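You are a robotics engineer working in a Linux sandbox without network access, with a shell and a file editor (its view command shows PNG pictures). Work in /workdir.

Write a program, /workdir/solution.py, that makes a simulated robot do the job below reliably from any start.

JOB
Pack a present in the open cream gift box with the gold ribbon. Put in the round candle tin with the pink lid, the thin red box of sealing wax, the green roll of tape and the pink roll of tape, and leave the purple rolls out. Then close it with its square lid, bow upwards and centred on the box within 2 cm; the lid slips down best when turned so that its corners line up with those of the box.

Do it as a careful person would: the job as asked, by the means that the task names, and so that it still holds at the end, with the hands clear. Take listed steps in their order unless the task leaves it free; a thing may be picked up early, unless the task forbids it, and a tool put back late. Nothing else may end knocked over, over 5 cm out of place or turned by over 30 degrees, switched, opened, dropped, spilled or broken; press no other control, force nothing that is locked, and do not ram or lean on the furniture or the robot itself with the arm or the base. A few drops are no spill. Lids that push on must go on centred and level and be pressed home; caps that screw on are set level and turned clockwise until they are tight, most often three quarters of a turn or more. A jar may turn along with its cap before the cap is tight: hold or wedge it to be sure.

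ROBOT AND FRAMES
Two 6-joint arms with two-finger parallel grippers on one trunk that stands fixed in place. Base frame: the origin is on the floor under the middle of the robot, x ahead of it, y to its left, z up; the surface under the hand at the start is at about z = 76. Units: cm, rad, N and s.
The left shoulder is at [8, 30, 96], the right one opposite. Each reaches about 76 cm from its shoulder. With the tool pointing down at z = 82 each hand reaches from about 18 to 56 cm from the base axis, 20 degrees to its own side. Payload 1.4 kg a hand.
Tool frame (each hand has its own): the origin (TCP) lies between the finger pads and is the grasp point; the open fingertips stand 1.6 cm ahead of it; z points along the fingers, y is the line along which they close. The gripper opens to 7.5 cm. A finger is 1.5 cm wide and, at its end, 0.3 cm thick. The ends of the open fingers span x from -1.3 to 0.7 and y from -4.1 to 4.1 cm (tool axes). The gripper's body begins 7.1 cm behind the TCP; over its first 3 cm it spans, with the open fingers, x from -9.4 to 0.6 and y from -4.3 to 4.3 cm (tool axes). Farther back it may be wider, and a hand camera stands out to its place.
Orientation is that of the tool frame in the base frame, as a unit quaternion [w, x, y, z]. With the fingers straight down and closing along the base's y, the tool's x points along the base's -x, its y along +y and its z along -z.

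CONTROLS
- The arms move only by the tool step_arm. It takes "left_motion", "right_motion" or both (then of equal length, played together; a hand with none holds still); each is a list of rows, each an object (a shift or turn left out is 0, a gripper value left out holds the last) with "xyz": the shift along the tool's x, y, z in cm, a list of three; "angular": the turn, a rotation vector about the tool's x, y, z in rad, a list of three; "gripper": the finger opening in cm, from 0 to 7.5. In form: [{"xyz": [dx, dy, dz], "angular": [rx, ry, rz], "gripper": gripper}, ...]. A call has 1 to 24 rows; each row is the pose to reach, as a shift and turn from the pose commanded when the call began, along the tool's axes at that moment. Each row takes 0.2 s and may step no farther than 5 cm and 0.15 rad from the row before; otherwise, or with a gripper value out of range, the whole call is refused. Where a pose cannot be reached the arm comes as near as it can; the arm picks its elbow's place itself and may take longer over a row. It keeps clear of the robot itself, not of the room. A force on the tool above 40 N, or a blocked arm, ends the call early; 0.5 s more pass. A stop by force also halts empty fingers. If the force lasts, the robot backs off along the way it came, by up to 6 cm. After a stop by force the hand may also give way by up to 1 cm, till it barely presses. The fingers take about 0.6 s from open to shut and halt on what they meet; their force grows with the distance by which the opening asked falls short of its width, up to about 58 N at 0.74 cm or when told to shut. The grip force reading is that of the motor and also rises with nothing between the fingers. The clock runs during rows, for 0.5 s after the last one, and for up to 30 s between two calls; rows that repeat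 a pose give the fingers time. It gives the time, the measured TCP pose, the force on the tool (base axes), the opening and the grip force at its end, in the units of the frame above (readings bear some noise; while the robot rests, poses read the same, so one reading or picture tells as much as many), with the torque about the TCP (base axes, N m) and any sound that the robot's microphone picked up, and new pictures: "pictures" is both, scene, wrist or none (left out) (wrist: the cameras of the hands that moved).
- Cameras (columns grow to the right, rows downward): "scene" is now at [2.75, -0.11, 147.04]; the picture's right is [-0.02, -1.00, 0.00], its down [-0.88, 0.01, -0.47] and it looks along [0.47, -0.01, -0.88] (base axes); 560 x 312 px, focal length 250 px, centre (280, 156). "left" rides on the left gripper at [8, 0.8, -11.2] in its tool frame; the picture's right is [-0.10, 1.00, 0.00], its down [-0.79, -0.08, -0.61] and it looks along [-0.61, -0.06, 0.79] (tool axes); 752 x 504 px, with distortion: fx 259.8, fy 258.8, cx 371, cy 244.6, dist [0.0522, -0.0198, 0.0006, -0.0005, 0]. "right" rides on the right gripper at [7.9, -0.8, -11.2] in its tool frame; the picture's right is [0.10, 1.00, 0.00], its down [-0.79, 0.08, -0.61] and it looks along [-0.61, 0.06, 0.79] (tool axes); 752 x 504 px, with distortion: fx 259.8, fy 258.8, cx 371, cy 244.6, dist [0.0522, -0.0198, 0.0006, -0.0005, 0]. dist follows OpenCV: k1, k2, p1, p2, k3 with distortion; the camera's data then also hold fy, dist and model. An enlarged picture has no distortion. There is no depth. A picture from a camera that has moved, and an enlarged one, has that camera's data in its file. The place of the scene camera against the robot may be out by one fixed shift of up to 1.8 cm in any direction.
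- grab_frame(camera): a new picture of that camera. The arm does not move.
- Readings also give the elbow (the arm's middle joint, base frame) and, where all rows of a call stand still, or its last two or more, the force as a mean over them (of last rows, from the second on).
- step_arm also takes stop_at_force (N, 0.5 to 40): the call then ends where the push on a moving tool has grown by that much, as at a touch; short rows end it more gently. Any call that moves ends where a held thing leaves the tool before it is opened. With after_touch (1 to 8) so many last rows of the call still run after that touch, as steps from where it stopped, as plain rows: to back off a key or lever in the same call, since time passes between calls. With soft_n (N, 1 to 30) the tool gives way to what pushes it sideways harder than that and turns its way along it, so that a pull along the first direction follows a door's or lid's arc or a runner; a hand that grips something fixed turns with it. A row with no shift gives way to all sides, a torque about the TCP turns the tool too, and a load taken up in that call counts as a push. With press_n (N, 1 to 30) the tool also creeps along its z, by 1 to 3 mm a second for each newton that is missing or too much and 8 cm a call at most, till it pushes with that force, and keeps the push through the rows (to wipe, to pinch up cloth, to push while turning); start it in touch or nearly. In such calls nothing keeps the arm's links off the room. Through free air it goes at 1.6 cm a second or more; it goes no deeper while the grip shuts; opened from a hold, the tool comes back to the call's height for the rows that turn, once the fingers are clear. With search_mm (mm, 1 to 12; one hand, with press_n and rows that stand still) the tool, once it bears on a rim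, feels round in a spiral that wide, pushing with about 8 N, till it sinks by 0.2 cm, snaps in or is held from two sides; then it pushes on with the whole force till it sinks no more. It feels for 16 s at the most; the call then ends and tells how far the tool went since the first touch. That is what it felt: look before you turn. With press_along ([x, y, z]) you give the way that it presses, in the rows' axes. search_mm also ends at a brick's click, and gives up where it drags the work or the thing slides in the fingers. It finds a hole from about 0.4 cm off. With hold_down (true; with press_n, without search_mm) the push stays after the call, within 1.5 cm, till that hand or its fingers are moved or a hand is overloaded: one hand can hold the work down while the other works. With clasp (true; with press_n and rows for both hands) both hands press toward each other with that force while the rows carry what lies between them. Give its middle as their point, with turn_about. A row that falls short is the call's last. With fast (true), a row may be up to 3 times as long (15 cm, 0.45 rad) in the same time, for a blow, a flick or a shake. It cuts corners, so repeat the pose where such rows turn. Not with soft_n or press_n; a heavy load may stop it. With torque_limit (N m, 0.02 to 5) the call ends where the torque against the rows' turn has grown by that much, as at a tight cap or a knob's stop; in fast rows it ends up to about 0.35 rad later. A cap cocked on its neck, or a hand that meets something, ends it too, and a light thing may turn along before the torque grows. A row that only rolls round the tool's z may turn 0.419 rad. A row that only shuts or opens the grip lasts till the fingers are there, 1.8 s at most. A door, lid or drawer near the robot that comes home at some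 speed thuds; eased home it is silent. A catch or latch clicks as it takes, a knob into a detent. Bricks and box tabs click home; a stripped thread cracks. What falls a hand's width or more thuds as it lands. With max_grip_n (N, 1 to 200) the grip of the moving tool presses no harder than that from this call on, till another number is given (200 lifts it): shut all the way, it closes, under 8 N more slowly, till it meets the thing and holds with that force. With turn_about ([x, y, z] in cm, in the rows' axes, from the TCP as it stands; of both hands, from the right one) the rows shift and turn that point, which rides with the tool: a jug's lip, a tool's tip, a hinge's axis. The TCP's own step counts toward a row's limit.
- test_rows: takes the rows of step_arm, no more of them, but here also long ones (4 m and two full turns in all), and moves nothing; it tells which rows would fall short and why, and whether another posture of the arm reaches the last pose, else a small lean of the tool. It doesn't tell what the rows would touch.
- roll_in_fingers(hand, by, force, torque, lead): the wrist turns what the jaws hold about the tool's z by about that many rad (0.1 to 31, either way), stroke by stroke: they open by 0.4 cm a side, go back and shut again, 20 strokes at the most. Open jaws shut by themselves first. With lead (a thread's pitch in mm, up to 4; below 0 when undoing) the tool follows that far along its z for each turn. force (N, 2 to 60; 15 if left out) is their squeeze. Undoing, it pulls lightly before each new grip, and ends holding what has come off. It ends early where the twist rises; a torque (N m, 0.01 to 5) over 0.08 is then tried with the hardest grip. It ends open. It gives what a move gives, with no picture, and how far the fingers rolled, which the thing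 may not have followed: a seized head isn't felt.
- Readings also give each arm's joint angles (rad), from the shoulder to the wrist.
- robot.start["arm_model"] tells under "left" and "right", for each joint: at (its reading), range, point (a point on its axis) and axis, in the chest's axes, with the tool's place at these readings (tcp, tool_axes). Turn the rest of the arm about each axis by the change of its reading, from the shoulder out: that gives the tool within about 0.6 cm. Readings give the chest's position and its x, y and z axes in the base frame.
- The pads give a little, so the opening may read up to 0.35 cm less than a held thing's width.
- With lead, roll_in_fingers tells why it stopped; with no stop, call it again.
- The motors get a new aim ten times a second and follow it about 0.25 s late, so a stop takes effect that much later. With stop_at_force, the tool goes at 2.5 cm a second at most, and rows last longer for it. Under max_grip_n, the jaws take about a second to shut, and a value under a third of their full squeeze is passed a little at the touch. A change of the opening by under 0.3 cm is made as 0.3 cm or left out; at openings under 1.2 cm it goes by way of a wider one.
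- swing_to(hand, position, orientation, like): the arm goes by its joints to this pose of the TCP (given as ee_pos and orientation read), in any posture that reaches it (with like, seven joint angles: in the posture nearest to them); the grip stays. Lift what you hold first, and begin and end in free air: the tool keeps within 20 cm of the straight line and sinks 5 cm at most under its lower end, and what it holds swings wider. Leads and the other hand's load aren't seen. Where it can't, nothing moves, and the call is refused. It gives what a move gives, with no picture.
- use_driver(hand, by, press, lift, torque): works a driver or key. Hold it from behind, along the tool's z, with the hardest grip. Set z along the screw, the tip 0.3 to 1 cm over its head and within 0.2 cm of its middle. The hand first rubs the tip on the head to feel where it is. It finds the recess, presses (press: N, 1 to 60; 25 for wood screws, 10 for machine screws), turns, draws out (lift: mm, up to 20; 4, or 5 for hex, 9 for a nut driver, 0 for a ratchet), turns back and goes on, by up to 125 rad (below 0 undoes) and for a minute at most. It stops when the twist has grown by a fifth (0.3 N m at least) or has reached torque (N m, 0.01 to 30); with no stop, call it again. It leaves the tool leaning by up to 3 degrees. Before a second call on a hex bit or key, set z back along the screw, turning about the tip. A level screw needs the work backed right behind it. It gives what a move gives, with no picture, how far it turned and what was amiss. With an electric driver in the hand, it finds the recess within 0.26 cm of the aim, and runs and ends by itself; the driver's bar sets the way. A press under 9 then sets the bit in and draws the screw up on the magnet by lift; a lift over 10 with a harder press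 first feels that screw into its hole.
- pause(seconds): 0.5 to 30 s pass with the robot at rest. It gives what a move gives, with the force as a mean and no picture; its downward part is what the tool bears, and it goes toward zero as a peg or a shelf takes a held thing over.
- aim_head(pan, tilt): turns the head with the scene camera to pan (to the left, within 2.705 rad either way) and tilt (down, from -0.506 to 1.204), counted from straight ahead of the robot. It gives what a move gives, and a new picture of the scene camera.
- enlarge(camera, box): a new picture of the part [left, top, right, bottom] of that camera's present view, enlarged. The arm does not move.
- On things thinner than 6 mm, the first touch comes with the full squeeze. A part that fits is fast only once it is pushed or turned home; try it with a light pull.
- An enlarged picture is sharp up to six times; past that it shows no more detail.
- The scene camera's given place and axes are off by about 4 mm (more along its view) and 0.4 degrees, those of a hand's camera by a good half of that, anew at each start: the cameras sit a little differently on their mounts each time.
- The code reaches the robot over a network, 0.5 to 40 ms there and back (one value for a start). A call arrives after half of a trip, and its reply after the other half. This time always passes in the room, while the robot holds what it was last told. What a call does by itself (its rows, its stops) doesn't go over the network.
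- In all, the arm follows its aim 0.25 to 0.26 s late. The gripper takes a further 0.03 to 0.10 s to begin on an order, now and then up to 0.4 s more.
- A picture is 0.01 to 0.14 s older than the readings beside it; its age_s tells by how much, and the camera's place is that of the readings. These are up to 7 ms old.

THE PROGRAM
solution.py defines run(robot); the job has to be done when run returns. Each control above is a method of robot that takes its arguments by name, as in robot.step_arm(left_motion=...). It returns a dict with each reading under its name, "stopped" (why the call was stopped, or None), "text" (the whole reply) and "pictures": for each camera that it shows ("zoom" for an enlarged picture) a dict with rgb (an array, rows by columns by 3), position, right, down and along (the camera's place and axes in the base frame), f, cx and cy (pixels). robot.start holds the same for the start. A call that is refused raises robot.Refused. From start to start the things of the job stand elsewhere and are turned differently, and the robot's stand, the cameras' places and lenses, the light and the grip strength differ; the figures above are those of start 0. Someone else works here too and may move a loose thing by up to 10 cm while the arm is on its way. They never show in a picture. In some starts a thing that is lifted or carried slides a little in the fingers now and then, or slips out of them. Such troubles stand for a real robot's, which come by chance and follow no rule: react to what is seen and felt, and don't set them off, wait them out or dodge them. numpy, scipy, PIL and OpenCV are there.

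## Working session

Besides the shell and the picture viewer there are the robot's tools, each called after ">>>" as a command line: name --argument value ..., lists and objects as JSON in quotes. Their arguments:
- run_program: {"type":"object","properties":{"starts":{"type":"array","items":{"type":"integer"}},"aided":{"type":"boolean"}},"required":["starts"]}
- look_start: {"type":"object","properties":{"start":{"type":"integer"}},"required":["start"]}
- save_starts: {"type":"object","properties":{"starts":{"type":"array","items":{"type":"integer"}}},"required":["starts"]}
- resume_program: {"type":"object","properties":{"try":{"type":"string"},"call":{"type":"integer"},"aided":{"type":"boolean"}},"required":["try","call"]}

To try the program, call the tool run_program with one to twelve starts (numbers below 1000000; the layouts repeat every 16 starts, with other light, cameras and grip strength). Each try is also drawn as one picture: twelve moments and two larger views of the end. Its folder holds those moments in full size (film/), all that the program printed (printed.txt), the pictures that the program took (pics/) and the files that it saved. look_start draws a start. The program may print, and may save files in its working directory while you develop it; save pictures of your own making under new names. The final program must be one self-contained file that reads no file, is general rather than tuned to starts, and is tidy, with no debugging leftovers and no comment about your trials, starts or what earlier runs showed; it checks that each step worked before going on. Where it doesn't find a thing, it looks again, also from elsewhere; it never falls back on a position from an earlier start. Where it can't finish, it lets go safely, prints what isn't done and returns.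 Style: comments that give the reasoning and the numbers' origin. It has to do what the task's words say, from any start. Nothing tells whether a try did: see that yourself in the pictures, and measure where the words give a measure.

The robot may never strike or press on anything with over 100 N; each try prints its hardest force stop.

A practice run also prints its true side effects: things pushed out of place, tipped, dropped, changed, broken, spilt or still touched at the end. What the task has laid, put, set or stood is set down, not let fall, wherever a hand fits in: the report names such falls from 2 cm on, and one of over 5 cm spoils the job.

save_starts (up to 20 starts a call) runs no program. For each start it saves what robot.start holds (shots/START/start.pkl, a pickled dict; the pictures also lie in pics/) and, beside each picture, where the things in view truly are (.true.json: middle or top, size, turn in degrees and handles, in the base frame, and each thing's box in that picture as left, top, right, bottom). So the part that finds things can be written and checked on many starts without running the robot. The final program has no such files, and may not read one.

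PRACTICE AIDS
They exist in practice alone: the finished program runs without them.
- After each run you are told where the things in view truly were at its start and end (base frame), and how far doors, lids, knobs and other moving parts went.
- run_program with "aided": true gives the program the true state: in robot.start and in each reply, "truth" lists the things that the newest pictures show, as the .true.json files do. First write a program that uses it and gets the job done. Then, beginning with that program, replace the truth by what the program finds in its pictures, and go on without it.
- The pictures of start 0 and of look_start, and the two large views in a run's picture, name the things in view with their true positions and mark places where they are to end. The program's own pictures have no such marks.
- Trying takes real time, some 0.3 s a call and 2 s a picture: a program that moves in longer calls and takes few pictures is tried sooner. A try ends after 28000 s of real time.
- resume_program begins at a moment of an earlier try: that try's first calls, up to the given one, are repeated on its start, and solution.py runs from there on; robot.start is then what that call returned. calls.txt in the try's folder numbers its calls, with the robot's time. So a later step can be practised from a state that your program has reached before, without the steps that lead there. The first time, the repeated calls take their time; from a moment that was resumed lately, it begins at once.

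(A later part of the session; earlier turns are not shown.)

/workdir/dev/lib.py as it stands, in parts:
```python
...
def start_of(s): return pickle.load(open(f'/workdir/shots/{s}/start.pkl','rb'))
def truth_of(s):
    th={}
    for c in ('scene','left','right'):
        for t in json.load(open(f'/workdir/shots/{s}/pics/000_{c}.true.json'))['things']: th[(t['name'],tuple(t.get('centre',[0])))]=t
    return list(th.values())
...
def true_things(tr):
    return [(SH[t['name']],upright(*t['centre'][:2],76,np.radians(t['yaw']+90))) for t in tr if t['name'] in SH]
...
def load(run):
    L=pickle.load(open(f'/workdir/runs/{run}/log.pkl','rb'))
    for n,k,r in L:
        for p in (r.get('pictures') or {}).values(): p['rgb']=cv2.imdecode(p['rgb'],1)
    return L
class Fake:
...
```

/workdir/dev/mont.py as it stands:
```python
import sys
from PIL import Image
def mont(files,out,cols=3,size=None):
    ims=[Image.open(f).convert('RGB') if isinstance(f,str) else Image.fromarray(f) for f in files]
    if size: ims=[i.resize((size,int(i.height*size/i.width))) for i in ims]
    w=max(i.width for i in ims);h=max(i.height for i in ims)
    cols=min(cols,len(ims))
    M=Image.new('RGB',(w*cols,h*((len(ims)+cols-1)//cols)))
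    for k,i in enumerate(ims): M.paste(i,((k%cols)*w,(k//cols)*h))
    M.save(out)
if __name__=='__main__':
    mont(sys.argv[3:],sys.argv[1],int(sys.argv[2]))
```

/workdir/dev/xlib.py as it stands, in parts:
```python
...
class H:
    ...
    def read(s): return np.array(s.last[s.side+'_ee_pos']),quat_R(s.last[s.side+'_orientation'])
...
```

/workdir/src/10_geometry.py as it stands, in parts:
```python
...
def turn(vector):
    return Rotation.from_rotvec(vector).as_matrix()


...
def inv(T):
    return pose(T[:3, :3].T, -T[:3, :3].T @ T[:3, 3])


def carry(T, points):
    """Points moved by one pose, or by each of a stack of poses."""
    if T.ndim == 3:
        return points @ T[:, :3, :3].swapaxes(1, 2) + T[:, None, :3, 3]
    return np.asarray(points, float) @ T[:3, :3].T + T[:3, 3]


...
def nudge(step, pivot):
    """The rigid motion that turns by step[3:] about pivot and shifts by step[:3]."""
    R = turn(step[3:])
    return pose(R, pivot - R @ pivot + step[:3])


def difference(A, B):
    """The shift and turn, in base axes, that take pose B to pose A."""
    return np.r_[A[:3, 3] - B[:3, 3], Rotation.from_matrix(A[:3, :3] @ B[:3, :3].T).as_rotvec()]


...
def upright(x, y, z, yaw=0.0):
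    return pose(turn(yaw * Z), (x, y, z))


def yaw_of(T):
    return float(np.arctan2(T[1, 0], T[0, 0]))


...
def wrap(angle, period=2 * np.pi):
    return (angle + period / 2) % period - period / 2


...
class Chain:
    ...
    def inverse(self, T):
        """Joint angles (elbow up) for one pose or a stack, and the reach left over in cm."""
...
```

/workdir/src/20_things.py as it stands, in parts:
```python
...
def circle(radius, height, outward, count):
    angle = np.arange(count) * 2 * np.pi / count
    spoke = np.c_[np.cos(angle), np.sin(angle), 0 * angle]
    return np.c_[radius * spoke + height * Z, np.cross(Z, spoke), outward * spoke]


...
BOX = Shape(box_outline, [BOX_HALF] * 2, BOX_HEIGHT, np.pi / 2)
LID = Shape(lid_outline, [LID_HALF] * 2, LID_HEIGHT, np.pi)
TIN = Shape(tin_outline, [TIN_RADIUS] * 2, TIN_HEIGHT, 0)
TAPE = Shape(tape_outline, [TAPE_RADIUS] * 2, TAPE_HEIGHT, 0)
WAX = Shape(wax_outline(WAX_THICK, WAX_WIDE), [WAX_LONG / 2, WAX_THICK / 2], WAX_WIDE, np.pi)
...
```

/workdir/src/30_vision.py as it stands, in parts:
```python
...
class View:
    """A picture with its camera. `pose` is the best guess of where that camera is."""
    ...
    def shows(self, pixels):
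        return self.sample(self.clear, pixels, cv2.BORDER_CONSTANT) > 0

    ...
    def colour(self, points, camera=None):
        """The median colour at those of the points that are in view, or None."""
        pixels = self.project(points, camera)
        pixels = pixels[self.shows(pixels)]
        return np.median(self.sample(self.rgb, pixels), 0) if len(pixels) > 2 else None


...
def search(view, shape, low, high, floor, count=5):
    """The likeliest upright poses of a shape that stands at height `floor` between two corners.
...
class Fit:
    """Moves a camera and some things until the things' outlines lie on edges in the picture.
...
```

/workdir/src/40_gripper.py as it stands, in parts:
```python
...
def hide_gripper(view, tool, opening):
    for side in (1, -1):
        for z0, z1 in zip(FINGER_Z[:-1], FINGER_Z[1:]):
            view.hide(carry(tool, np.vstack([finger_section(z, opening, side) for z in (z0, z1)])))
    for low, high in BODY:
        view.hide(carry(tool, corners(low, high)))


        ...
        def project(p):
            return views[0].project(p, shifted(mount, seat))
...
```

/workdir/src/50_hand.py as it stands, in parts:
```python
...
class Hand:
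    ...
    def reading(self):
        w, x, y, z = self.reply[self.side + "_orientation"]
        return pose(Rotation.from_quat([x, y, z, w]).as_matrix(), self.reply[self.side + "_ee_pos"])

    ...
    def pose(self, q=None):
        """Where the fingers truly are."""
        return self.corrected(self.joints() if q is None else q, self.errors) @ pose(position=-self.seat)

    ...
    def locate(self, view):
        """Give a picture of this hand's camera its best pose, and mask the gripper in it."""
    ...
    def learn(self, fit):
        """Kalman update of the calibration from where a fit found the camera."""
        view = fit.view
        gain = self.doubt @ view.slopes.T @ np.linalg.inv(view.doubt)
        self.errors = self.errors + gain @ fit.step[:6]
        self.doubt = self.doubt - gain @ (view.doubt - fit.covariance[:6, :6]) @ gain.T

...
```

View /workdir/runs/009_start41/film.png

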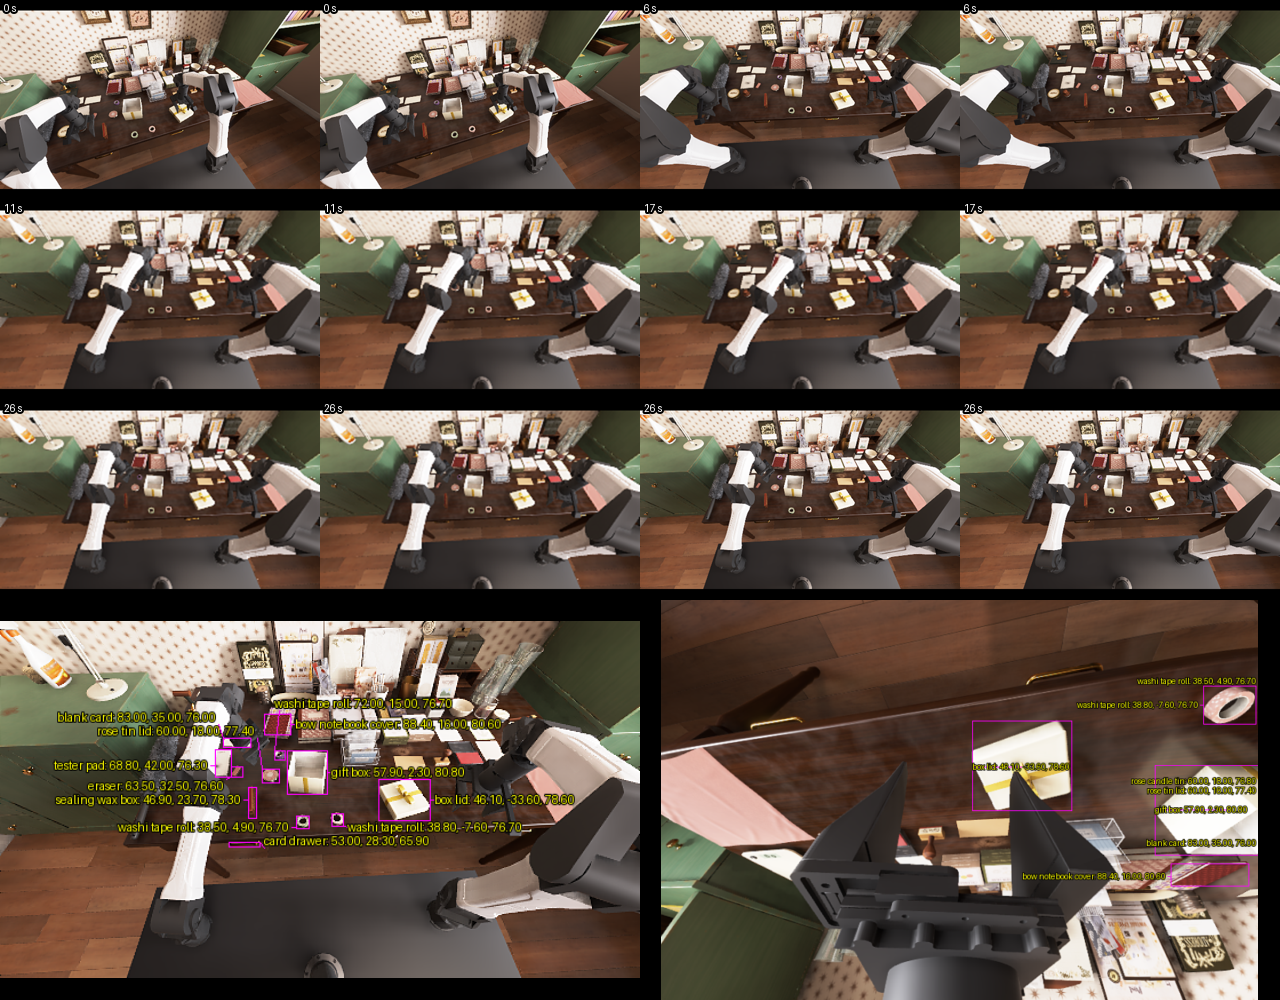

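```bash
cd /workdir && cat > dev/j1.py <<'E'
exec(open('/workdir/dev/lib.py').read())
np.set_printoptions(precision=3,suppress=True,linewidth=170)
L=load(sys.argv[1]); side=sys.argv[2]; a,b=int(sys.argv[3]),int(sys.argv[4])
H=Hand(Fake(L[0][2]),side); A=H.reading()
for i,(n,k,r) in enumerate([e for e in L if e[0]!='note']):
    if n=='step_arm' and side+'_motion' in k:
        row=k[side+'_motion'][-1]; A=A@pose(turn(row['angular']),row['xyz']); H.reply=r
        q,sp=H.chain.inverse(A)
        if a<=i<=b: print(i,len(k[side+'_motion']),'cmd',q,'%.2f'%sp,'got-cmd',np.delete(r[side+'_joint angles'],2)-q,np.round(H.reading()[:3,3]-A[:3,3],2),r[side+'_contact_force'],[l for l in r['text'].split('\n') if ':' not in l[:32] or 'short' in l])
        if r['stopped']: A=H.reading()
E
python3 dev/j1.py 009_start41 left 10 30;  python3 dev/j1.py 009_start5 left 10 36
```

```text
12 18 cmd [0.494 1.011 0.49  1.32  1.576 0.004] 0.40 got-cmd [-0.    -0.039  0.065 -0.037 -0.002 -0.002] [-0.11  0.1   0.26] [-7.4, 5.2, -2.8] ["left joints allow a turn about the tool's z of: [2.094, -2.094]"]
13 1 cmd [0.489 1.041 0.478 1.33  1.568 0.001] 0.36 got-cmd [ 0.001 -0.023  0.063 -0.049  0.001 -0.001] [ 0.11 -0.14 -0.41] [2.7, -2.5, 0.2] ["left joints allow a turn about the tool's z of: [2.094, -2.094]"]
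14 1 cmd [ 0.487  1.017  0.478  1.33   1.569 -0.002] 0.36 got-cmd [ 0.002 -0.02   0.023 -0.072  0.     0.002] [ 1.16 -0.69  0.68] [-11.4, 5.8, -3.9] ["left joints allow a turn about the tool's z of: [2.094, -2.094]"]
15 1 cmd [0.49  1.041 0.478 1.33  1.572 0.   ] 0.36 got-cmd [-0.001 -0.018  0.051 -0.049 -0.003 -0.   ] [ 0.27 -0.17 -0.38] [8.3, -4.6, 0.4] ["left joints allow a turn about the tool's z of: [2.094, -2.094]"]
16 1 cmd [ 0.492  1.017  0.478  1.33   1.576 -0.002] 0.36 got-cmd [ 0.002 -0.008  0.037 -0.056 -0.003  0.002] [ 0.6  -0.52 -0.41] [9.3, -5.9, 1.8] ["left joints allow a turn about the tool's z of: [2.094, -2.094]"]
17 1 cmd [ 0.487  1.011  0.478  1.33   1.575 -0.004] 0.36 got-cmd [ 0.002 -0.016  0.032 -0.073 -0.004  0.002] [ 1.02 -0.77  0.21] [-5.6, 3.0, -3.9] ["left joints allow a turn about the tool's z of: [2.094, -2.094]"]
19 11 cmd [0.625 1.046 0.504 1.325 1.796 0.991] 0.45 got-cmd [-0.004 -0.021  0.027 -0.023 -0.004 -0.001] [0.23 0.02 0.43] [-4.0, 2.6, -0.4] ["left joints allow a turn about the tool's z of: [0.175, -1.047]"]
20 1 cmd [0.623 1.022 0.504 1.325 1.787 0.984] 0.45 got-cmd [-0.002  0.004 -0.033 -0.049  0.004  0.004] [ 1.49 -0.91  1.06] [-8.9, 6.7, -3.8] ["left joints allow a turn about the tool's z of: [0.0, -1.047]"]
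21 1 cmd [0.622 1.003 0.539 1.325 1.789 0.982] 0.57 got-cmd [-0.001  0.037 -0.04  -0.018  0.002  0.002] [ 0.83 -0.58 -0.73] [8.9, -5.9, 0.9] ["left joints allow a turn about the tool's z of: [0.175, -1.047]"]
22 1 cmd [0.62  0.969 0.539 1.325 1.793 0.988] 0.57 got-cmd [ 0.001  0.017 -0.012 -0.016 -0.001 -0.002] [ 0.38 -0.41 -0.46] [8.3, -6.8, 1.4] ["left joints allow a turn about the tool's z of: [0.175, -1.047]"]
23 1 cmd [0.617 0.993 0.536 1.324 1.789 0.989] 0.56 got-cmd [ 0.004 -0.003 -0.014 -0.02   0.002 -0.001] [ 0.51 -0.56  0.75] [-11.1, 8.8, -4.0] ["left joints allow a turn about the tool's z of: [0.175, -1.047]"]
24 1 cmd [0.617 1.007 0.539 1.324 1.789 0.989] 0.57 got-cmd [ 0.001 -0.    -0.008 -0.008  0.002 -0.001] [ 0.23 -0.24  0.2 ] [3.4, -1.8, 1.8] ["left joints allow a turn about the tool's z of: [0.175, -1.047]"]
26 18 cmd [ 0.116  1.032  0.507  1.436  1.364 -0.872] 0.46 got-cmd [ 0.004  0.027  0.034 -0.228  0.01   0.005] [ 4.72 -0.6  -1.6 ] [6.8, 0.2, -1.0] ["left joints allow a turn about the tool's z of: [1.047, -0.175]"]
12 21 cmd [ 0.656  1.029  0.484  1.188  1.567 -0.001] 0.38 got-cmd [ 0.    -0.038  0.057 -0.031 -0.001 -0.002] [-0.14  0.02  0.39] [-9.9, 7.9, -3.5] ["left joints allow a turn about the tool's z of: [2.094, -2.094]"]
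13 1 cmd [0.648 1.059 0.469 1.198 1.571 0.002] 0.34 got-cmd [ 0.005 -0.019  0.02  -0.009 -0.005 -0.005] [-0.15 -0.18  0.5 ] [-10.0, 7.1, -2.6] ["left joints allow a turn about the tool's z of: [2.094, -2.094]"]
14 1 cmd [0.651 1.034 0.474 1.19  1.578 0.008] 0.35 got-cmd [ 0.002  0.006 -0.003  0.009  0.002 -0.005] [-0.18  0.04 -0.36] [-5.2, 4.1, -2.6] ["left joints allow a turn about the tool's z of: [2.094, -2.094]"]
15 1 cmd [0.65  1.005 0.498 1.171 1.568 0.001] 0.43 got-cmd [ 0.003 -0.014  0.054 -0.026  0.008  0.002] [-0.17  0.13 -0.77] [6.7, -5.9, 1.5] ["left joints allow a turn about the tool's z of: [2.094, -2.094]"]
16 1 cmd [ 0.651  1.03   0.469  1.198  1.563 -0.003] 0.34 got-cmd [ 0.003 -0.03   0.042 -0.02   0.01   0.003] [-0.11  0.05  0.37] [3.6, -2.9, 1.3] ["left joints allow a turn about the tool's z of: [2.094, -2.094]"]
17 1 cmd [ 0.648  1.049  0.469  1.198  1.56  -0.005] 0.34 got-cmd [ 0.003 -0.011  0.006  0.001  0.006  0.003] [-0.07 -0.04  0.34] [4.1, -2.1, 0.1] ["left joints allow a turn about the tool's z of: [2.094, -2.094]"]
19 13 cmd [0.778 1.049 0.525 1.169 1.789 0.983] 0.52 got-cmd [-0.003  0.003 -0.014  0.007  0.    -0.006] [0.14 0.09 0.17] [6.0, -5.2, 1.0] ["left joints allow a turn about the tool's z of: [0.175, -1.047]"]
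20 1 cmd [0.778 1.016 0.547 1.157 1.791 0.984] 0.61 got-cmd [-0.003  0.024 -0.015  0.007 -0.004 -0.007] [ 0.1   0.15 -0.97] [5.9, -5.9, 1.4] ["left joints allow a turn about the tool's z of: [0.175, -1.047]"]
21 1 cmd [0.779 0.993 0.547 1.155 1.793 0.986] 0.61 got-cmd [-0.004  0.032 -0.02   0.013 -0.004 -0.003] [ 0.04  0.16 -1.2 ] [-1.6, 1.2, -1.8] ["left joints allow a turn about the tool's z of: [0.175, -1.047]"]
23 18 cmd [ 0.116  1.026  0.505  1.419  1.364 -0.868] 0.45 got-cmd [ 0.003 -0.008  0.019 -0.009  0.01   0.008] [-0.09 -0.04 -0.07] [9.6, -0.8, 2.1] ["left joints allow a turn about the tool's z of: [1.047, -0.175]"]
24 1 cmd [ 0.118  1.04   0.484  1.431  1.362 -0.876] 0.38 got-cmd [ 0.001 -0.015  0.015 -0.007  0.005  0.005] [-0.01  0.05  0.37] [-6.3, 0.0, -0.8] ["left joints allow a turn about the tool's z of: [1.047, -0.175]"]
25 1 cmd [ 0.121  1.051  0.48   1.435  1.371 -0.868] 0.37 got-cmd [-0.001 -0.021  0.017 -0.009  0.001 -0.001] [0.05 0.04 0.6 ] [-5.9, 1.1, -1.0] ["left joints allow a turn about the tool's z of: [1.047, -0.175]"]
26 1 cmd [ 0.118  1.054  0.484  1.432  1.362 -0.865] 0.38 got-cmd [ 0.001  0.004 -0.018  0.011  0.005 -0.001] [0.05 0.06 0.27] [-5.7, 1.5, -0.7] ["left joints allow a turn about the tool's z of: [1.047, -0.175]"]
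27 1 cmd [ 0.12   1.029  0.515  1.413  1.369 -0.865] 0.49 got-cmd [-0.     0.016 -0.014  0.011 -0.001 -0.001] [-0.05 -0.01 -0.41] [-9.7, 2.8, -3.2] ["left joints allow a turn about the tool's z of: [1.047, -0.175]"]
28 1 cmd [ 0.12   1.012  0.515  1.41   1.372 -0.867] 0.49 got-cmd [-0.001  0.021 -0.012  0.009 -0.004  0.001] [-0.08 -0.02 -0.72] [-6.6, 0.0, -3.0] ["left joints allow a turn about the tool's z of: [1.047, -0.175]"]
30 12 cmd [0.222 0.372 1.732 0.415 1.574 0.002] 13.69 got-cmd [-0.     0.014 -0.008  0.006 -0.005 -0.004] [-0.01 -0.04 -0.46] [4.4, 0.6, 1.2] ["left joints allow a turn about the tool's z of: [2.094, -2.094]"]
31 1 cmd [0.217 0.376 1.721 0.423 1.576 0.002] 13.50 got-cmd [ 0.003  0.01   0.002  0.005 -0.005 -0.002] [-0.25 -0.09 -0.56] [4.2, -1.0, -1.1] ["left joints allow a turn about the tool's z of: [2.094, -2.094]"]
32 1 cmd [0.218 0.384 1.711 0.425 1.578 0.004] 13.34 got-cmd [ 0.002  0.003  0.008  0.003 -0.007 -0.004] [-0.34 -0.08 -0.46] [-1.8, 0.9, -1.4] ["left joints allow a turn about the tool's z of: [2.094, -2.094]"]
33 1 cmd [0.218 0.385 1.706 0.426 1.579 0.005] 13.25 got-cmd [ 0.002  0.002  0.006  0.002 -0.008 -0.005] [-0.26 -0.12 -0.32] [-2.3, 1.0, -1.4] ["left joints allow a turn about the tool's z of: [2.094, -2.094]"]
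35 12 cmd [ 0.704  1.009  0.52   1.225  1.822 -0.396] 0.50 got-cmd [ 0.001 -0.025  0.032 -0.014 -0.003  0.007] [-0.2  -0.09  0.47] [3.3, -1.3, 1.8] ["left joints allow a turn about the tool's z of: [1.571, -2.443]"]
36 1 cmd [ 0.696  1.026  0.511  1.232  1.814 -0.399] 0.47 got-cmd [ 0.006 -0.033  0.041 -0.021  0.005  0.008] [-0.22 -0.12  0.59] [3.1, -2.2, 2.2] ["left joints allow a turn about the tool's z of: [1.571, -2.443]"]
```

```bash
cd /workdir && python3 - <<'E'
exec(open('/workdir/dev/lib.py').read())
for run in ('009_start41','009_start5'):
    L=[e for e in load(run) if e[0]!='note']
    print(L[0][2]['arm_model']['left']['range'])
    print([ (np.round(r['left_joint angles'],2)[[1,3,4]].tolist(), r['left_ft_torque']) for n,k,r in L[12:28] if n=='step_arm'])
L=[e for e in load('009_start41') if e[0]!='note']
print(L[-1][2]['text'][-900:])
ims=[r['pictures']['left']['rgb'][...,::-1] for n,k,r in L if n=='grab_frame']
f=cv2.imread(sorted(glob.glob('runs/009_start41/film/*'))[6]); print(f.shape)
cv2.imwrite('/tmp/a.png',np.vstack([np.hstack(ims),cv2.resize(f[:250,:450],(1504,836))]))
E
```

```text
[[-2.58309, 3.01942], [-1.53589, 2.05949], [0.0, 0.0], [0.03491, 3.05433], [-1.53589, 1.53589], [0.03491, 3.10669], [-2.05949, 2.05949]]
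[([0.97, 0.56, 1.28], [-0.05, -0.03, -0.07]), ([1.02, 0.54, 1.28], [-0.03, -0.05, 0.0]), ([1.0, 0.5, 1.26], [-0.19, -0.45, 0.06]), ([1.02, 0.53, 1.28], [-0.04, -0.04, 0.01]), ([1.01, 0.52, 1.27], [-0.09, -0.07, -0.03]), ([1.0, 0.51, 1.26], [-0.23, -0.34, -0.01]), ([1.02, 0.53, 1.3], [-0.07, -0.06, -0.02]), ([1.03, 0.47, 1.28], [-0.35, -0.45, 0.01]), ([1.04, 0.5, 1.31], [-0.14, -0.13, 0.03]), ([0.99, 0.53, 1.31], [-0.06, -0.01, -0.04]), ([0.99, 0.52, 1.3], [-0.18, -0.21, -0.04]), ([1.01, 0.53, 1.32], [-0.04, -0.02, -0.02]), ([1.06, 0.54, 1.21], [0.01, -0.08, -0.01])]
[[-2.58309, 3.01942], [-1.53589, 2.05949], [0.0, 0.0], [0.03491, 3.05433], [-1.53589, 1.53589], [0.03491, 3.10669], [-2.05949, 2.05949]]
[([0.99, 0.54, 1.16], [-0.09, -0.03, -0.01]), ([1.04, 0.49, 1.19], [-0.03, -0.07, -0.04]), ([1.04, 0.47, 1.2], [-0.02, -0.01, -0.08]), ([0.99, 0.55, 1.14], [0.09, 0.03, -0.01]), ([1.0, 0.51, 1.18], [0.02, 0.06, 0.0]), ([1.04, 0.48, 1.2], [0.05, 0.02, 0.01]), ([1.05, 0.51, 1.18], [0.01, 0.1, -0.03]), ([1.04, 0.53, 1.16], [0.04, 0.03, -0.02]), ([1.02, 0.53, 1.17], [-0.04, -0.02, -0.03]), ([1.02, 0.52, 1.41], [0.01, 0.08, 0.07]), ([1.02, 0.5, 1.42], [0.03, 0.0, 0.05]), ([1.03, 0.5, 1.43], [-0.01, -0.01, 0.0]), ([1.06, 0.47, 1.44], [0.0, -0.05, -0.05]), ([1.04, 0.5, 1.42], [0.0, -0.1, -0.05])]
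_force: [6.8, 0.2, -1.0]
left_ft_torque: [0.01, -0.08, -0.01]
left_opening: 7.5
left_finger_force: 0.1
left_joint angles: [0.12, 1.059, 0.0, 0.541, 1.208, 1.374, -0.867]
left_elbow: [30.8, 26.99, 108.9]
right_ee_pos: [29.76, -42.2, 96.05]
right_orientation: [0.098, 0.13, 0.987, -0.014]
right_contact_force: [-0.2, -0.3, -0.4]
right_ft_torque: [0.0, 0.05, 0.03]
right_opening: 7.5
right_finger_force: 0.0
right_joint angles: [-0.464, -0.035, 0.0, 1.92, 1.059, 1.532, -0.201]
right_elbow: [7.01, -30.5, 122.42]
left joints allow a turn about the tool's z of: [1.047, -0.175]
chest position: [0.01, 0.01, 96.0]
chest axes: [[1.0, 0.0, 0.0], [0.0, 1.0, 0.0], [0.0, 0.0, 1.0]]
head pan, tilt: [-0.052, 1.0]
stops so far: 1, the hardest at 40 N
stopped in row 18 (left hand): the force on the tool passed its limit at 40 N (the readings are from after the stop); the commanded pose is now the measured one
(400, 640, 3)
```

View /tmp/a.png

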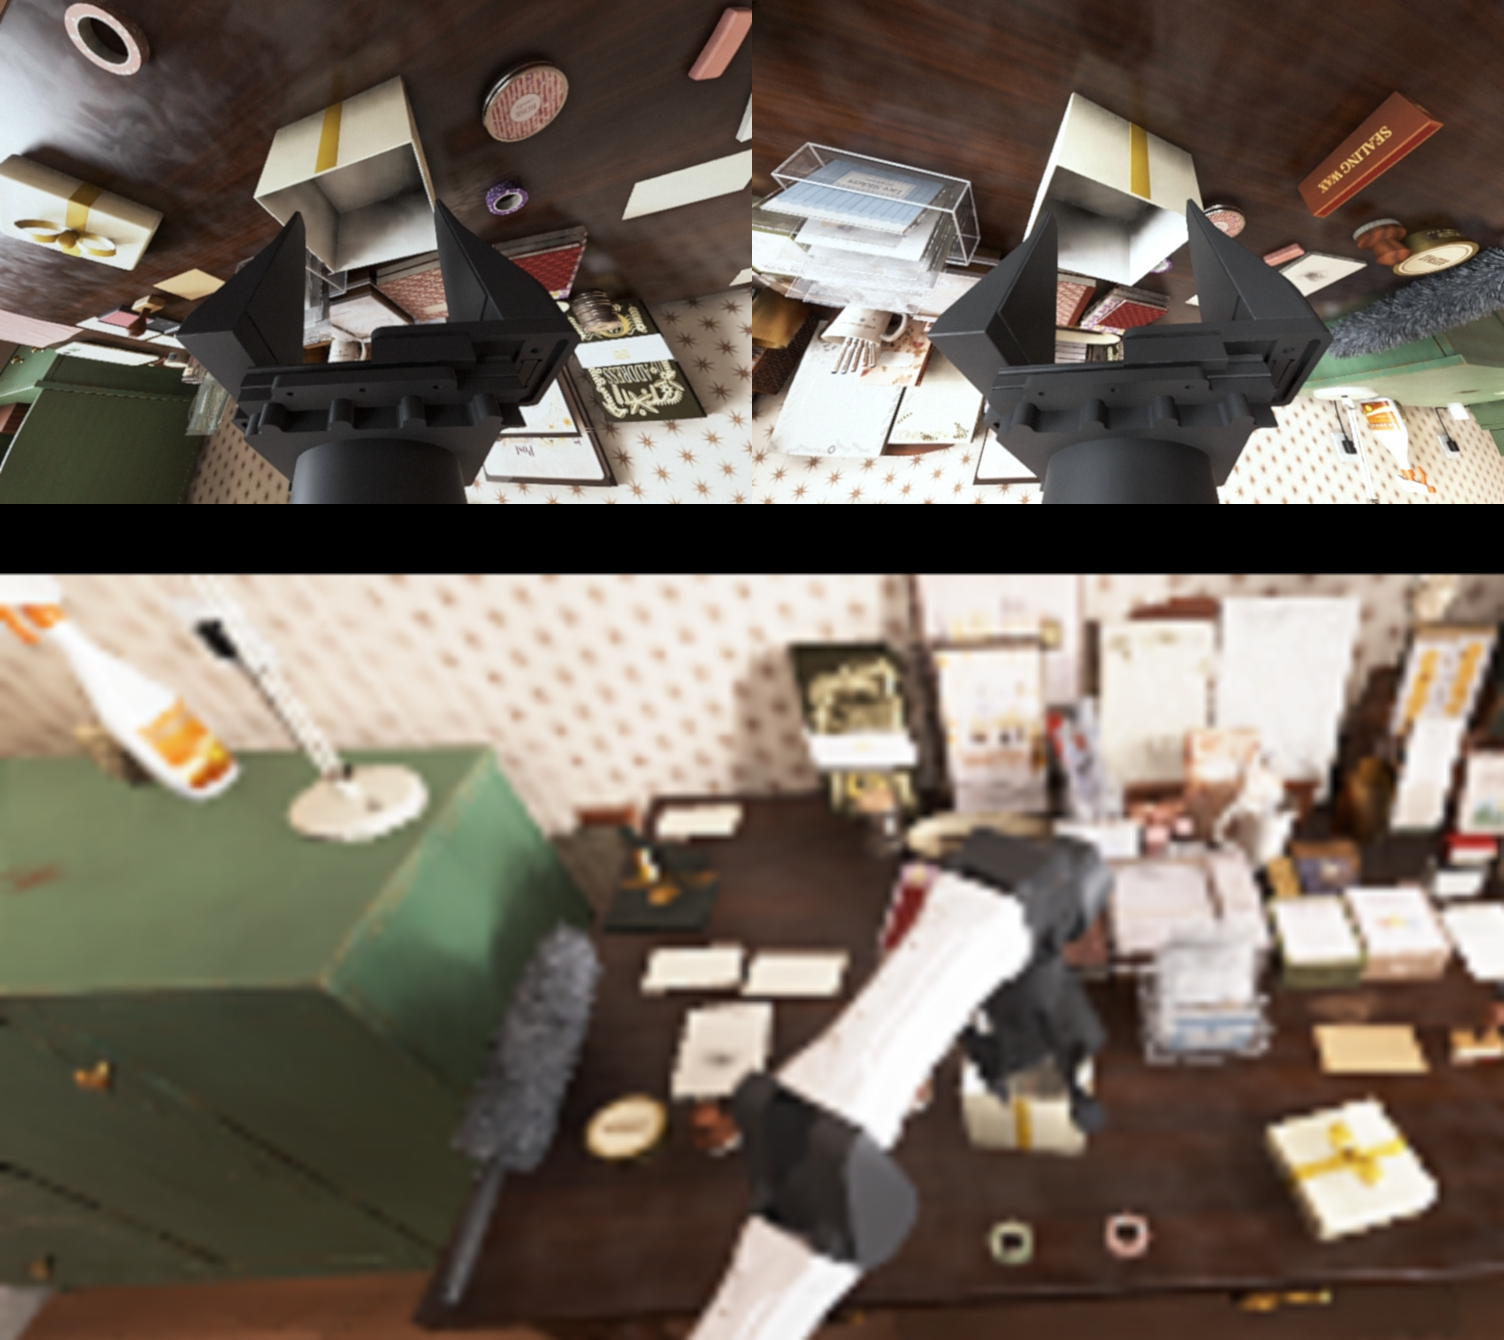

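```bash
cd /workdir && cat > dev/c1.py <<'E'
exec(open('/workdir/dev/lib.py').read())
from p1 import layout
np.set_printoptions(precision=3,suppress=True,linewidth=170)
for run,s in (('009_start41',9),('009_start5',5),('009_start15',15)):
  L=[e for e in load(run) if e[0]!='note']
  things=[(SH2,T) for SH2,T in true_things([t for q in (s,s+16) for t in truth_of(q)])]
  things=list({tuple(T[:2,3].round()):(a,T) for a,T in things}.values())
  box=[T for a,T in things if a is BOX][0]
  for side in ('left','right'):
    H=Hand(Fake(L[0][2]),side); ims=[]
    for n,k,r in L:
        if n=='grab_frame' and k['camera']==side:
            v=H.locate(View(r['pictures'][side])); hide_gripper(v,v.tool,7.5)
            best=None; v0=v.pose; S=np.array([.04,.04,1e-4,1e-4,1e-4,.008])
            for a,T in things:
                if a not in (BOX,LID): continue
                v.pose=v0
                for c in search(v,a,T[:2,3]-4,T[:2,3]+4,76,1):
                    d=np.r_[c[:3,3]-T[:3,3],0,0,wrap(yaw_of(c)-yaw_of(T),a.period)]
                    F=Fit(v,[(a,nudge(d,T[:3,3])@T,np.array([2,2,1e-4,1e-4,1e-4,.2]))],v.doubt,v.pivot,reach=16)
                    v.pose=T@inv(F.poses[0])@F.camera
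                    F=Fit(v,[(s_,T_,S) for s_,T_ in things],np.diag([1,1,1,.01,.01,.01]),v.pivot,reach=8)
                    if best is None or (F.support*F.shown).sum()>(best.support*best.shown).sum(): best=F
            F=best; step=difference(F.camera@inv(H.mount),v0@inv(H.mount)); F.step[:6]=step; H.learn(F)
            print('  ',step[:3].round(2),np.degrees(step[3:]).round(1),F.support.round(1))
    print(run,side,H.errors[:6],H.errors[6:9],H.errors[12:15])
E
python3 dev/c1.py
```

```text
   [-0.83  1.66 -1.41] [2.  5.6 2.1] [1.  0.  0.  0.9 0.7 1. ]
   [0.49 0.12 0.07] [0.3 0.2 0. ] [1. 1. 0. 0. 0. 1.]
009_start41 left [-0.011  0.012  0.011  0.08  -0.002  0.028] [-0.229 -0.292  0.089] [ 0.74   0.673 -0.042]
009_start41 right [0. 0. 0. 0. 0. 0.] [0. 0. 0.] [0. 0. 0.]
   [-0.1  -0.18 -0.42] [ 0.7  0.2 -0.8] [0.9 0.  0.  0.  0.7 1. ]
   [ 0.21  0.23 -0.08] [-0.1 -0.1  0.1] [0.9 0.9 0.7 0.  1.  1. ]
   [ 9.36  2.18 -0.35] [-0.3 -0.7 -5.9] [0.1 0.1 0.1 0.  0.4 0.1]
   [-3.91 -1.38 -0.06] [2.1 0.6 2.5] [0.8 1.  0.8 0.  0.  1. ]
   [1.25 1.11 0.38] [2.6 3.2 2.5] [0.9 0.  0.9 0.  0.6 0. ]
009_start5 left [ 0.106  0.113  0.093 -0.197  0.053  0.103] [ 0.8    0.078 -8.167] [5.33  3.974 0.111]
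   [-0.33  0.2   0.06] [ 1.6 -1.1 -2.7] [1.  1.  0.8 0.7 0.  1. ]
   [ 0.14 -0.2   0.15] [-0.3 -0.1 -0.3] [1.  1.  0.8 0.8 0.  1. ]
   [-0.19 -0.53  0.23] [ 0.4 -0.7 -0.1] [1.  0.  0.  0.  0.8 0. ]
   [0.03 0.28 0.01] [-0.1  0.   0.1] [0.9 0.7 0.8 0.9 0.8 1. ]
   [ 0.13 -0.19  0.04] [-0.4 -0.1 -0.3] [1.  1.  0.8 0.  0.9 1. ]
009_start5 right [-0.008  0.009 -0.006 -0.033 -0.013  0.048] [ 0.066 -0.015 -0.365] [-0.809 -0.371 -0.028]
   [-0.12  0.42  0.28] [ 0.7  0.5 -1.9] [1.  0.  0.  1.  0.7 1. ]
   [-0.05  0.02 -0.03] [ 0.2 -0.2  0.3] [1.  1.  0.8 0.  0.8 1. ]
   [ 0.08  0.27 -0.04] [-0.3 -0.1  0.2] [0.7 1.  1.  0.6 0.  1. ]
   [-0.1   0.07 -0.  ] [ 0.   0.2 -0.4] [0.9 0.  0.  0.  0.  1. ]
   [0.08 0.07 0.05] [0.  0.1 0.1] [1.  0.  1.  1.  0.6 1. ]
009_start15 left [ 0.001  0.007  0.004  0.006 -0.    -0.029] [ 0.065  0.13  -0.418] [0.175 0.212 0.214]
   [-0.08 -0.45 -0.11] [-2.5 -0.2  2.6] [1.  1.  0.9 0.  0.  0.5]
   [ 0.17 -0.15 -0.  ] [ 0.2 -0.2  0.1] [1.  1.  0.8 0.8 0.  0.4]
   [10.16  1.65  0.04] [ -0.   -1.1 -89.9] [0. 0. 0. 0. 1. 0.]
   [ 4.13  2.54 -0.5 ] [ -0.4  -0.4 -49.8] [0.  0.  0.  0.  0.3 0. ]
   [-0.19  4.6  -0.2 ] [ -0.8  -2.7 -25.9] [0.3 0.  0.  0.1 0.3 0.1]
009_start15 right [-0.172  0.216 -0.505  0.296  0.523  1.049] [ 7.558 11.465  6.493] [-9.736 14.375  5.547]
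```

```bash
cd /workdir
cat > dev/k1.py <<'E'
exec(open('/workdir/dev/lib.py').read())
import colorsys
LOOSE=np.array([2,2,1e-4,1e-4,1e-4,.3])
tiles=[]
def stat(v,a,T):
    pts={TAPE:circle(1.8,1.52,1,24)[:,:3],TIN:circle(2.1,1.8,1,24)[:,:3],WAX:np.array([(x,y,4.62) for x in np.linspace(-4.5,4.5,12) for y in(-.15,.15)]),
         LID:circle(5,3.08,1,24)[:,:3],BOX:circle(3,9.7,1,24)[:,:3]}[a]
    return v.colour(carry(T,pts))
rows={}
for s in range(36):
    st=start_of(s); v=View(st['pictures']['scene']); tr=json.load(open(f'shots/{s}/pics/000_scene.true.json'))['things']
    th=true_things(tr); tin=[t['centre'] for t in tr if 'rose' in t['name']]
    if tin: th.append((TAPE,upright(tin[0][0]+12,tin[0][1]-3,76)))
    out=[]
    for a,T in th:
        c=search(v,a,T[:2,3]-2.5,T[:2,3]+2.5,76,1)
        if not c or a is BOX: continue
        F=Fit(v,[(a,c[0],LOOSE)],reach=3); col=stat(v,a,F.poses[0])
        if col is None: continue
        r,g,b=col; out.append('%s %3d %3d %3d'%({TAPE:'T',TIN:'tin',WAX:'wax',LID:'lid'}[a],r,g,b))
    if s%2==0 or s>28: print(s,' | '.join(sorted(out)))
for run in ('009_start5','009_start15','009_start41'):
    Z_=[r['pictures']['zoom']['rgb'][...,::-1] for n,k,r in load(run) if n=='enlarge']
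    tiles.append(np.hstack([cv2.resize(z,(280,156))[:,30:250] for z in Z_[1:8]]))
cv2.imwrite('/tmp/a.png',np.vstack(tiles))
E
python3 dev/k1.py
```

```text
0 T 156 121 129 | T 213 199 165 | T 248 208 190 | lid 248 228 201 | tin 192 128 108 | wax 136  48  28
2 T 143 107 110 | T 220 204 168 | T 249 211 189 | lid 248 232 211 | tin 221 161 136 | wax 135  49  28
4 T 144 116 126 | T 214 207 175 | T 250 219 200 | lid 244 226 186 | tin 174 112  94 | wax 116  36  21
6 T 116  91  95 | T 175 168 142 | T 246 220 206 | lid 248 232 198 | tin 191 132 115 | wax  75  69  70
8 T 150 119 136 | T 179 167 134 | T 250 213 193 | lid 252 238 203 | tin 206 143 122 | wax 124  45  25
10 T 162 132 145 | T 207 202 171 | T 235 208 192 | lid 237 228 197 | tin 192 138 121 | wax 123  48  28
12 T 159 130 145 | T 201 200 170 | T 239 209 194 | lid 238 232 218 | tin 190 135 120 | wax 115  41  25
14 T 184 171 140 | T 187 153 178 | T 253 229 216 | lid 247 243 226 | tin 218 163 145 | wax 150  54  30
16 T 180 154 164 | T 243 236 206 | T 254 242 227 | lid 246 242 229 | tin 228 172 150 | wax 159  61  38
18 T 109  83  91 | T 190 181 151 | T 236 194 177 | lid 252 240 211 | tin 193 137 118 | wax 108  38  23
20 T 172 139 144 | T 232 217 183 | T 252 212 192 | lid 251 228 191 | tin 193 126 104 | wax 132  44  26
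22 T 115  89  95 | T 207 196 168 | T 242 212 197 | lid 237 223 194 | tin 199 145 128 | wax  93  77  74
24 T 155 126 133 | T 160 149 119 | T 231 197 180 | lid 226 213 184 | tin 188 131 114 | wax 103  31  16
26 T 203 158 170 | T 252 247 214 | T 255 250 228 | lid 255 254 227 | tin 246 178 151 | wax 164  58  32
28 T 136 106 116 | T 209 203 166 | T 248 210 188 | lid 248 239 208 | tin 192 135 114 | wax 115  41  23
29 T 143 121 132 | T 215 217 194 | T 247 216 206 | lid 248 238 216 | tin 197 148 135 | wax 141  77  55
30 T 187 145 158 | T 192 172 135 | T 253 220 201 | lid 252 233 214 | tin 225 162 137 | wax 156  54  29
31 T 151 122 133 | T 202 194 161 | T 248 217 200 | lid 245 235 210 | tin 182 125 107 | wax 106  32  18
32 T 191 152 164 | T 253 251 225 | T 254 250 232 | lid 255 254 236 | tin 237 174 149 | wax 171  62  37
33 T 131 105 117 | T 214 204 178 | T 247 225 207 | lid  58  52  49 | tin 183 125 106 | wax 127  52  32
34 T 118  94 100 | T 191 183 155 | T 233 193 179 | lid 246 235 209 | tin 177 122 106 | wax 106  40  24
35 T 160 133 146 | T 223 218 188 | T 244 219 204 | lid 213 196 165 | tin 203 146 127 | wax 143  55  32
```

View /tmp/a.png

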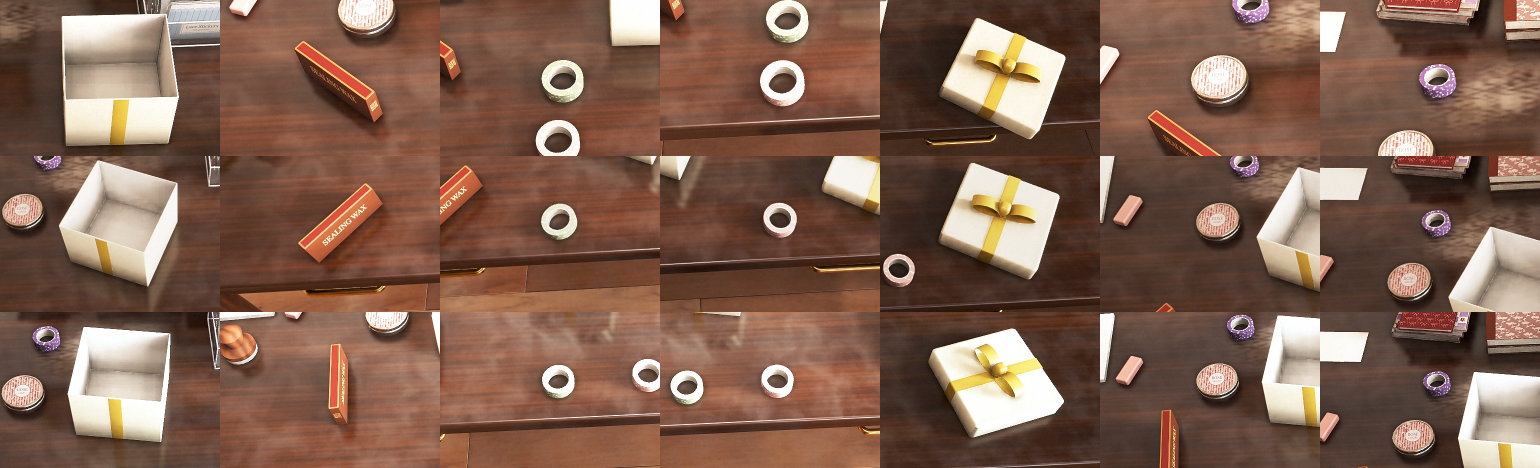

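```bash
cd /workdir && cat > dev/k2.py <<'E'
exec(open('/workdir/dev/lib.py').read())
LOOSE=np.array([2,2,1e-4,1e-4,1e-4,.3])
def side(v,T):
    e=carry(inv(T),v.pose[:3,3]); a=np.arctan2(e[1],e[0])+np.linspace(-.9,.9,15)
    return v.colour(carry(T,np.vstack([np.c_[2.2*np.cos(a),2.2*np.sin(a),0*a+h] for h in (.5,.75,1.0)])))
def top(v,T): return v.colour(carry(T,circle(1.8,1.52,1,24)[:,:3]))
def f(c): 
    if c is None: return '--'
    r,g,b=c.astype(float)+5; return '%3d %5.2f %5.2f'%(g,np.log(r/g),np.log(b/g))
for run,s in (('009_start5',5),('009_start15',15),('009_start41',9),('005_start0',0),('005_start17',1)):
    L=pickle.load(open(f'runs/{run}/log.pkl','rb')) if run<'006' else load(run)
    tr=[t for q in (s,s+16) for t in truth_of(q)]
    tp=list({tuple(T[:2,3].round()):T for a,T in true_things(tr) if a is TAPE}.values()); tin=[t['centre'] for t in tr if 'rose' in t['name']][0]
    tp.append(upright(tin[0]+12,tin[1]-3,76))
    def pics(x):
        if isinstance(x,dict):
            if 'rgb' in x: yield x
            else:
                for k,y in x.items(): yield from pics(y)
        elif isinstance(x,(list,tuple)):
            for y in x: yield from pics(y)
    res={i:[] for i in range(len(tp))}
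    for p in pics(L):
        v=View(p); kind='w' if 'dist' in p and p['dist'] is not None else 's%d'%(p['f']/250)
        for i,T in enumerate(tp):
            if not v.shows(v.project(T[None,:3,3]))[0]: continue
            for c in search(v,TAPE,T[:2,3]-3,T[:2,3]+3,76,1):
                F=Fit(v,[(TAPE,c,LOOSE)],reach=5)
                if F.support[0]>.75 and F.shown[0]>.9: res[i].append((kind,side(v,F.poses[0]),top(v,F.poses[0])))
    for i,r in res.items():
        print(run,i,' | '.join('%s %s (%s)'%(k,f(a),f(b)[4:]) for k,a,b in ([x for x in r if x[0]!='w'][-2:]+[x for x in r if x[0]=='w'][:3])))
E
python3 dev/k2.py
```

```text
009_start5 0 s1 131  0.03 -0.24 ( 0.02 -0.15) | s1 144  0.01 -0.27 (-0.00 -0.16) | w 198 -0.04 -0.21 (-0.01 -0.24) | w  48  0.14 -0.37 ( 0.00 -0.17) | w  35  0.16 -0.30 ( 0.02 -0.09)
009_start5 1 s1 140  0.27 -0.12 ( 0.08 -0.07) | s1 181  0.24 -0.07 ( 0.05 -0.06) | w  53  0.44 -0.21 ( 0.07 -0.04) | w  38  0.41 -0.24 ( 0.14 -0.05) | w 185  0.24 -0.10 ( 0.16 -0.10)
009_start5 2 s1  86  0.32  0.26 ( 0.19  0.08) | s1 104  0.34  0.36 ( 0.19  0.13) | w  73  0.35  0.40 ( 0.40  0.35) | w  55  0.35  0.35 ( 0.24  0.15)
009_start15 0 s0 115  0.04 -0.21 ( 0.05 -0.14) | s1 187 -0.01 -0.21 (-0.00 -0.19) | w  43  0.23 -0.39 ( 0.03 -0.18) | w  31  0.20 -0.39 ( 0.02 -0.19)
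009_start15 1 s4  86  0.42 -0.16 ( 0.06 -0.03) | s4  62  0.37 -0.16 ( 0.18 -0.10) | w  49  0.45 -0.20 ( 0.12 -0.06) | w  43  0.44 -0.21 ( 0.10 -0.05)
009_start15 2 s1 108  0.29  0.32 ( 0.21  0.12) | s4  98  0.36  0.39 ( 0.39  0.36) | w  47  0.38  0.32 ( 0.27  0.15) | w  84  0.28  0.28 ( 0.31  0.22) | w  51  0.34  0.23 ( 0.25  0.15)
009_start41 0 s0  98  0.04 -0.19 ( 0.01 -0.12) | s1 204 -0.04 -0.16 (-0.01 -0.07) | w  58  0.13 -0.30 (-0.04 -0.05)
009_start41 1 s0  79  0.27 -0.14 ( 0.06 -0.04) | s1 117  0.32 -0.08 ( 0.00 -0.01)
009_start41 2 s4  74  0.34  0.36 ( 0.37  0.41) | s4  68  0.32  0.38 ( 0.39  0.43)
005_start0 0 s0 157  0.06 -0.20 ( 0.07 -0.17) | s1 149  0.06 -0.24 ( 0.06 -0.20) | w  33  0.09 -0.41 (-0.02 -0.20) | w  35  0.11 -0.38 (-0.02 -0.19) | w 160 -0.04 -0.19 (-0.04 -0.24)
005_start0 1 s0 109  0.32 -0.15 ( 0.17 -0.09) | s1 100  0.34 -0.15 ( 0.14 -0.08) | w  38  0.37 -0.24 ( 0.16 -0.06) | w  36  0.41 -0.25 ( 0.16 -0.07) | w  85  0.28 -0.09 ( 0.15 -0.07)
005_start0 2 s0  90  0.32  0.25 ( 0.22  0.10) | s1 105  0.37  0.34 ( 0.23  0.10) | w  45  0.20  0.20 ( 0.24  0.21) | w  47  0.26  0.32 ( 0.26  0.27) | w  60  0.29  0.35 ( 0.29  0.27)
005_start17 0 s0 125  0.07 -0.21 ( 0.04 -0.15) | s1 129  0.09 -0.20 ( 0.02 -0.16) | w  41  0.16 -0.35 ( 0.01 -0.13) | w  41  0.14 -0.42 ( 0.00 -0.16)
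005_start17 1 s0  93  0.33 -0.11 ( 0.09 -0.06) | s1  82  0.31 -0.10 ( 0.06 -0.05) | w  41  0.45 -0.25 ( 0.07 -0.06) | w  48  0.42 -0.21 ( 0.07 -0.06) | w  47  0.41 -0.21 ( 0.07 -0.05)
005_start17 2 s1  55  0.37  0.32 ( 0.24  0.11) | s4  53  0.37  0.35 ( 0.38  0.32) | w  38  0.29  0.25 ( 0.27  0.11) | w  36  0.35  0.27 ( 0.33  0.24) | w  33  0.33  0.26 ( 0.37  0.28)
```

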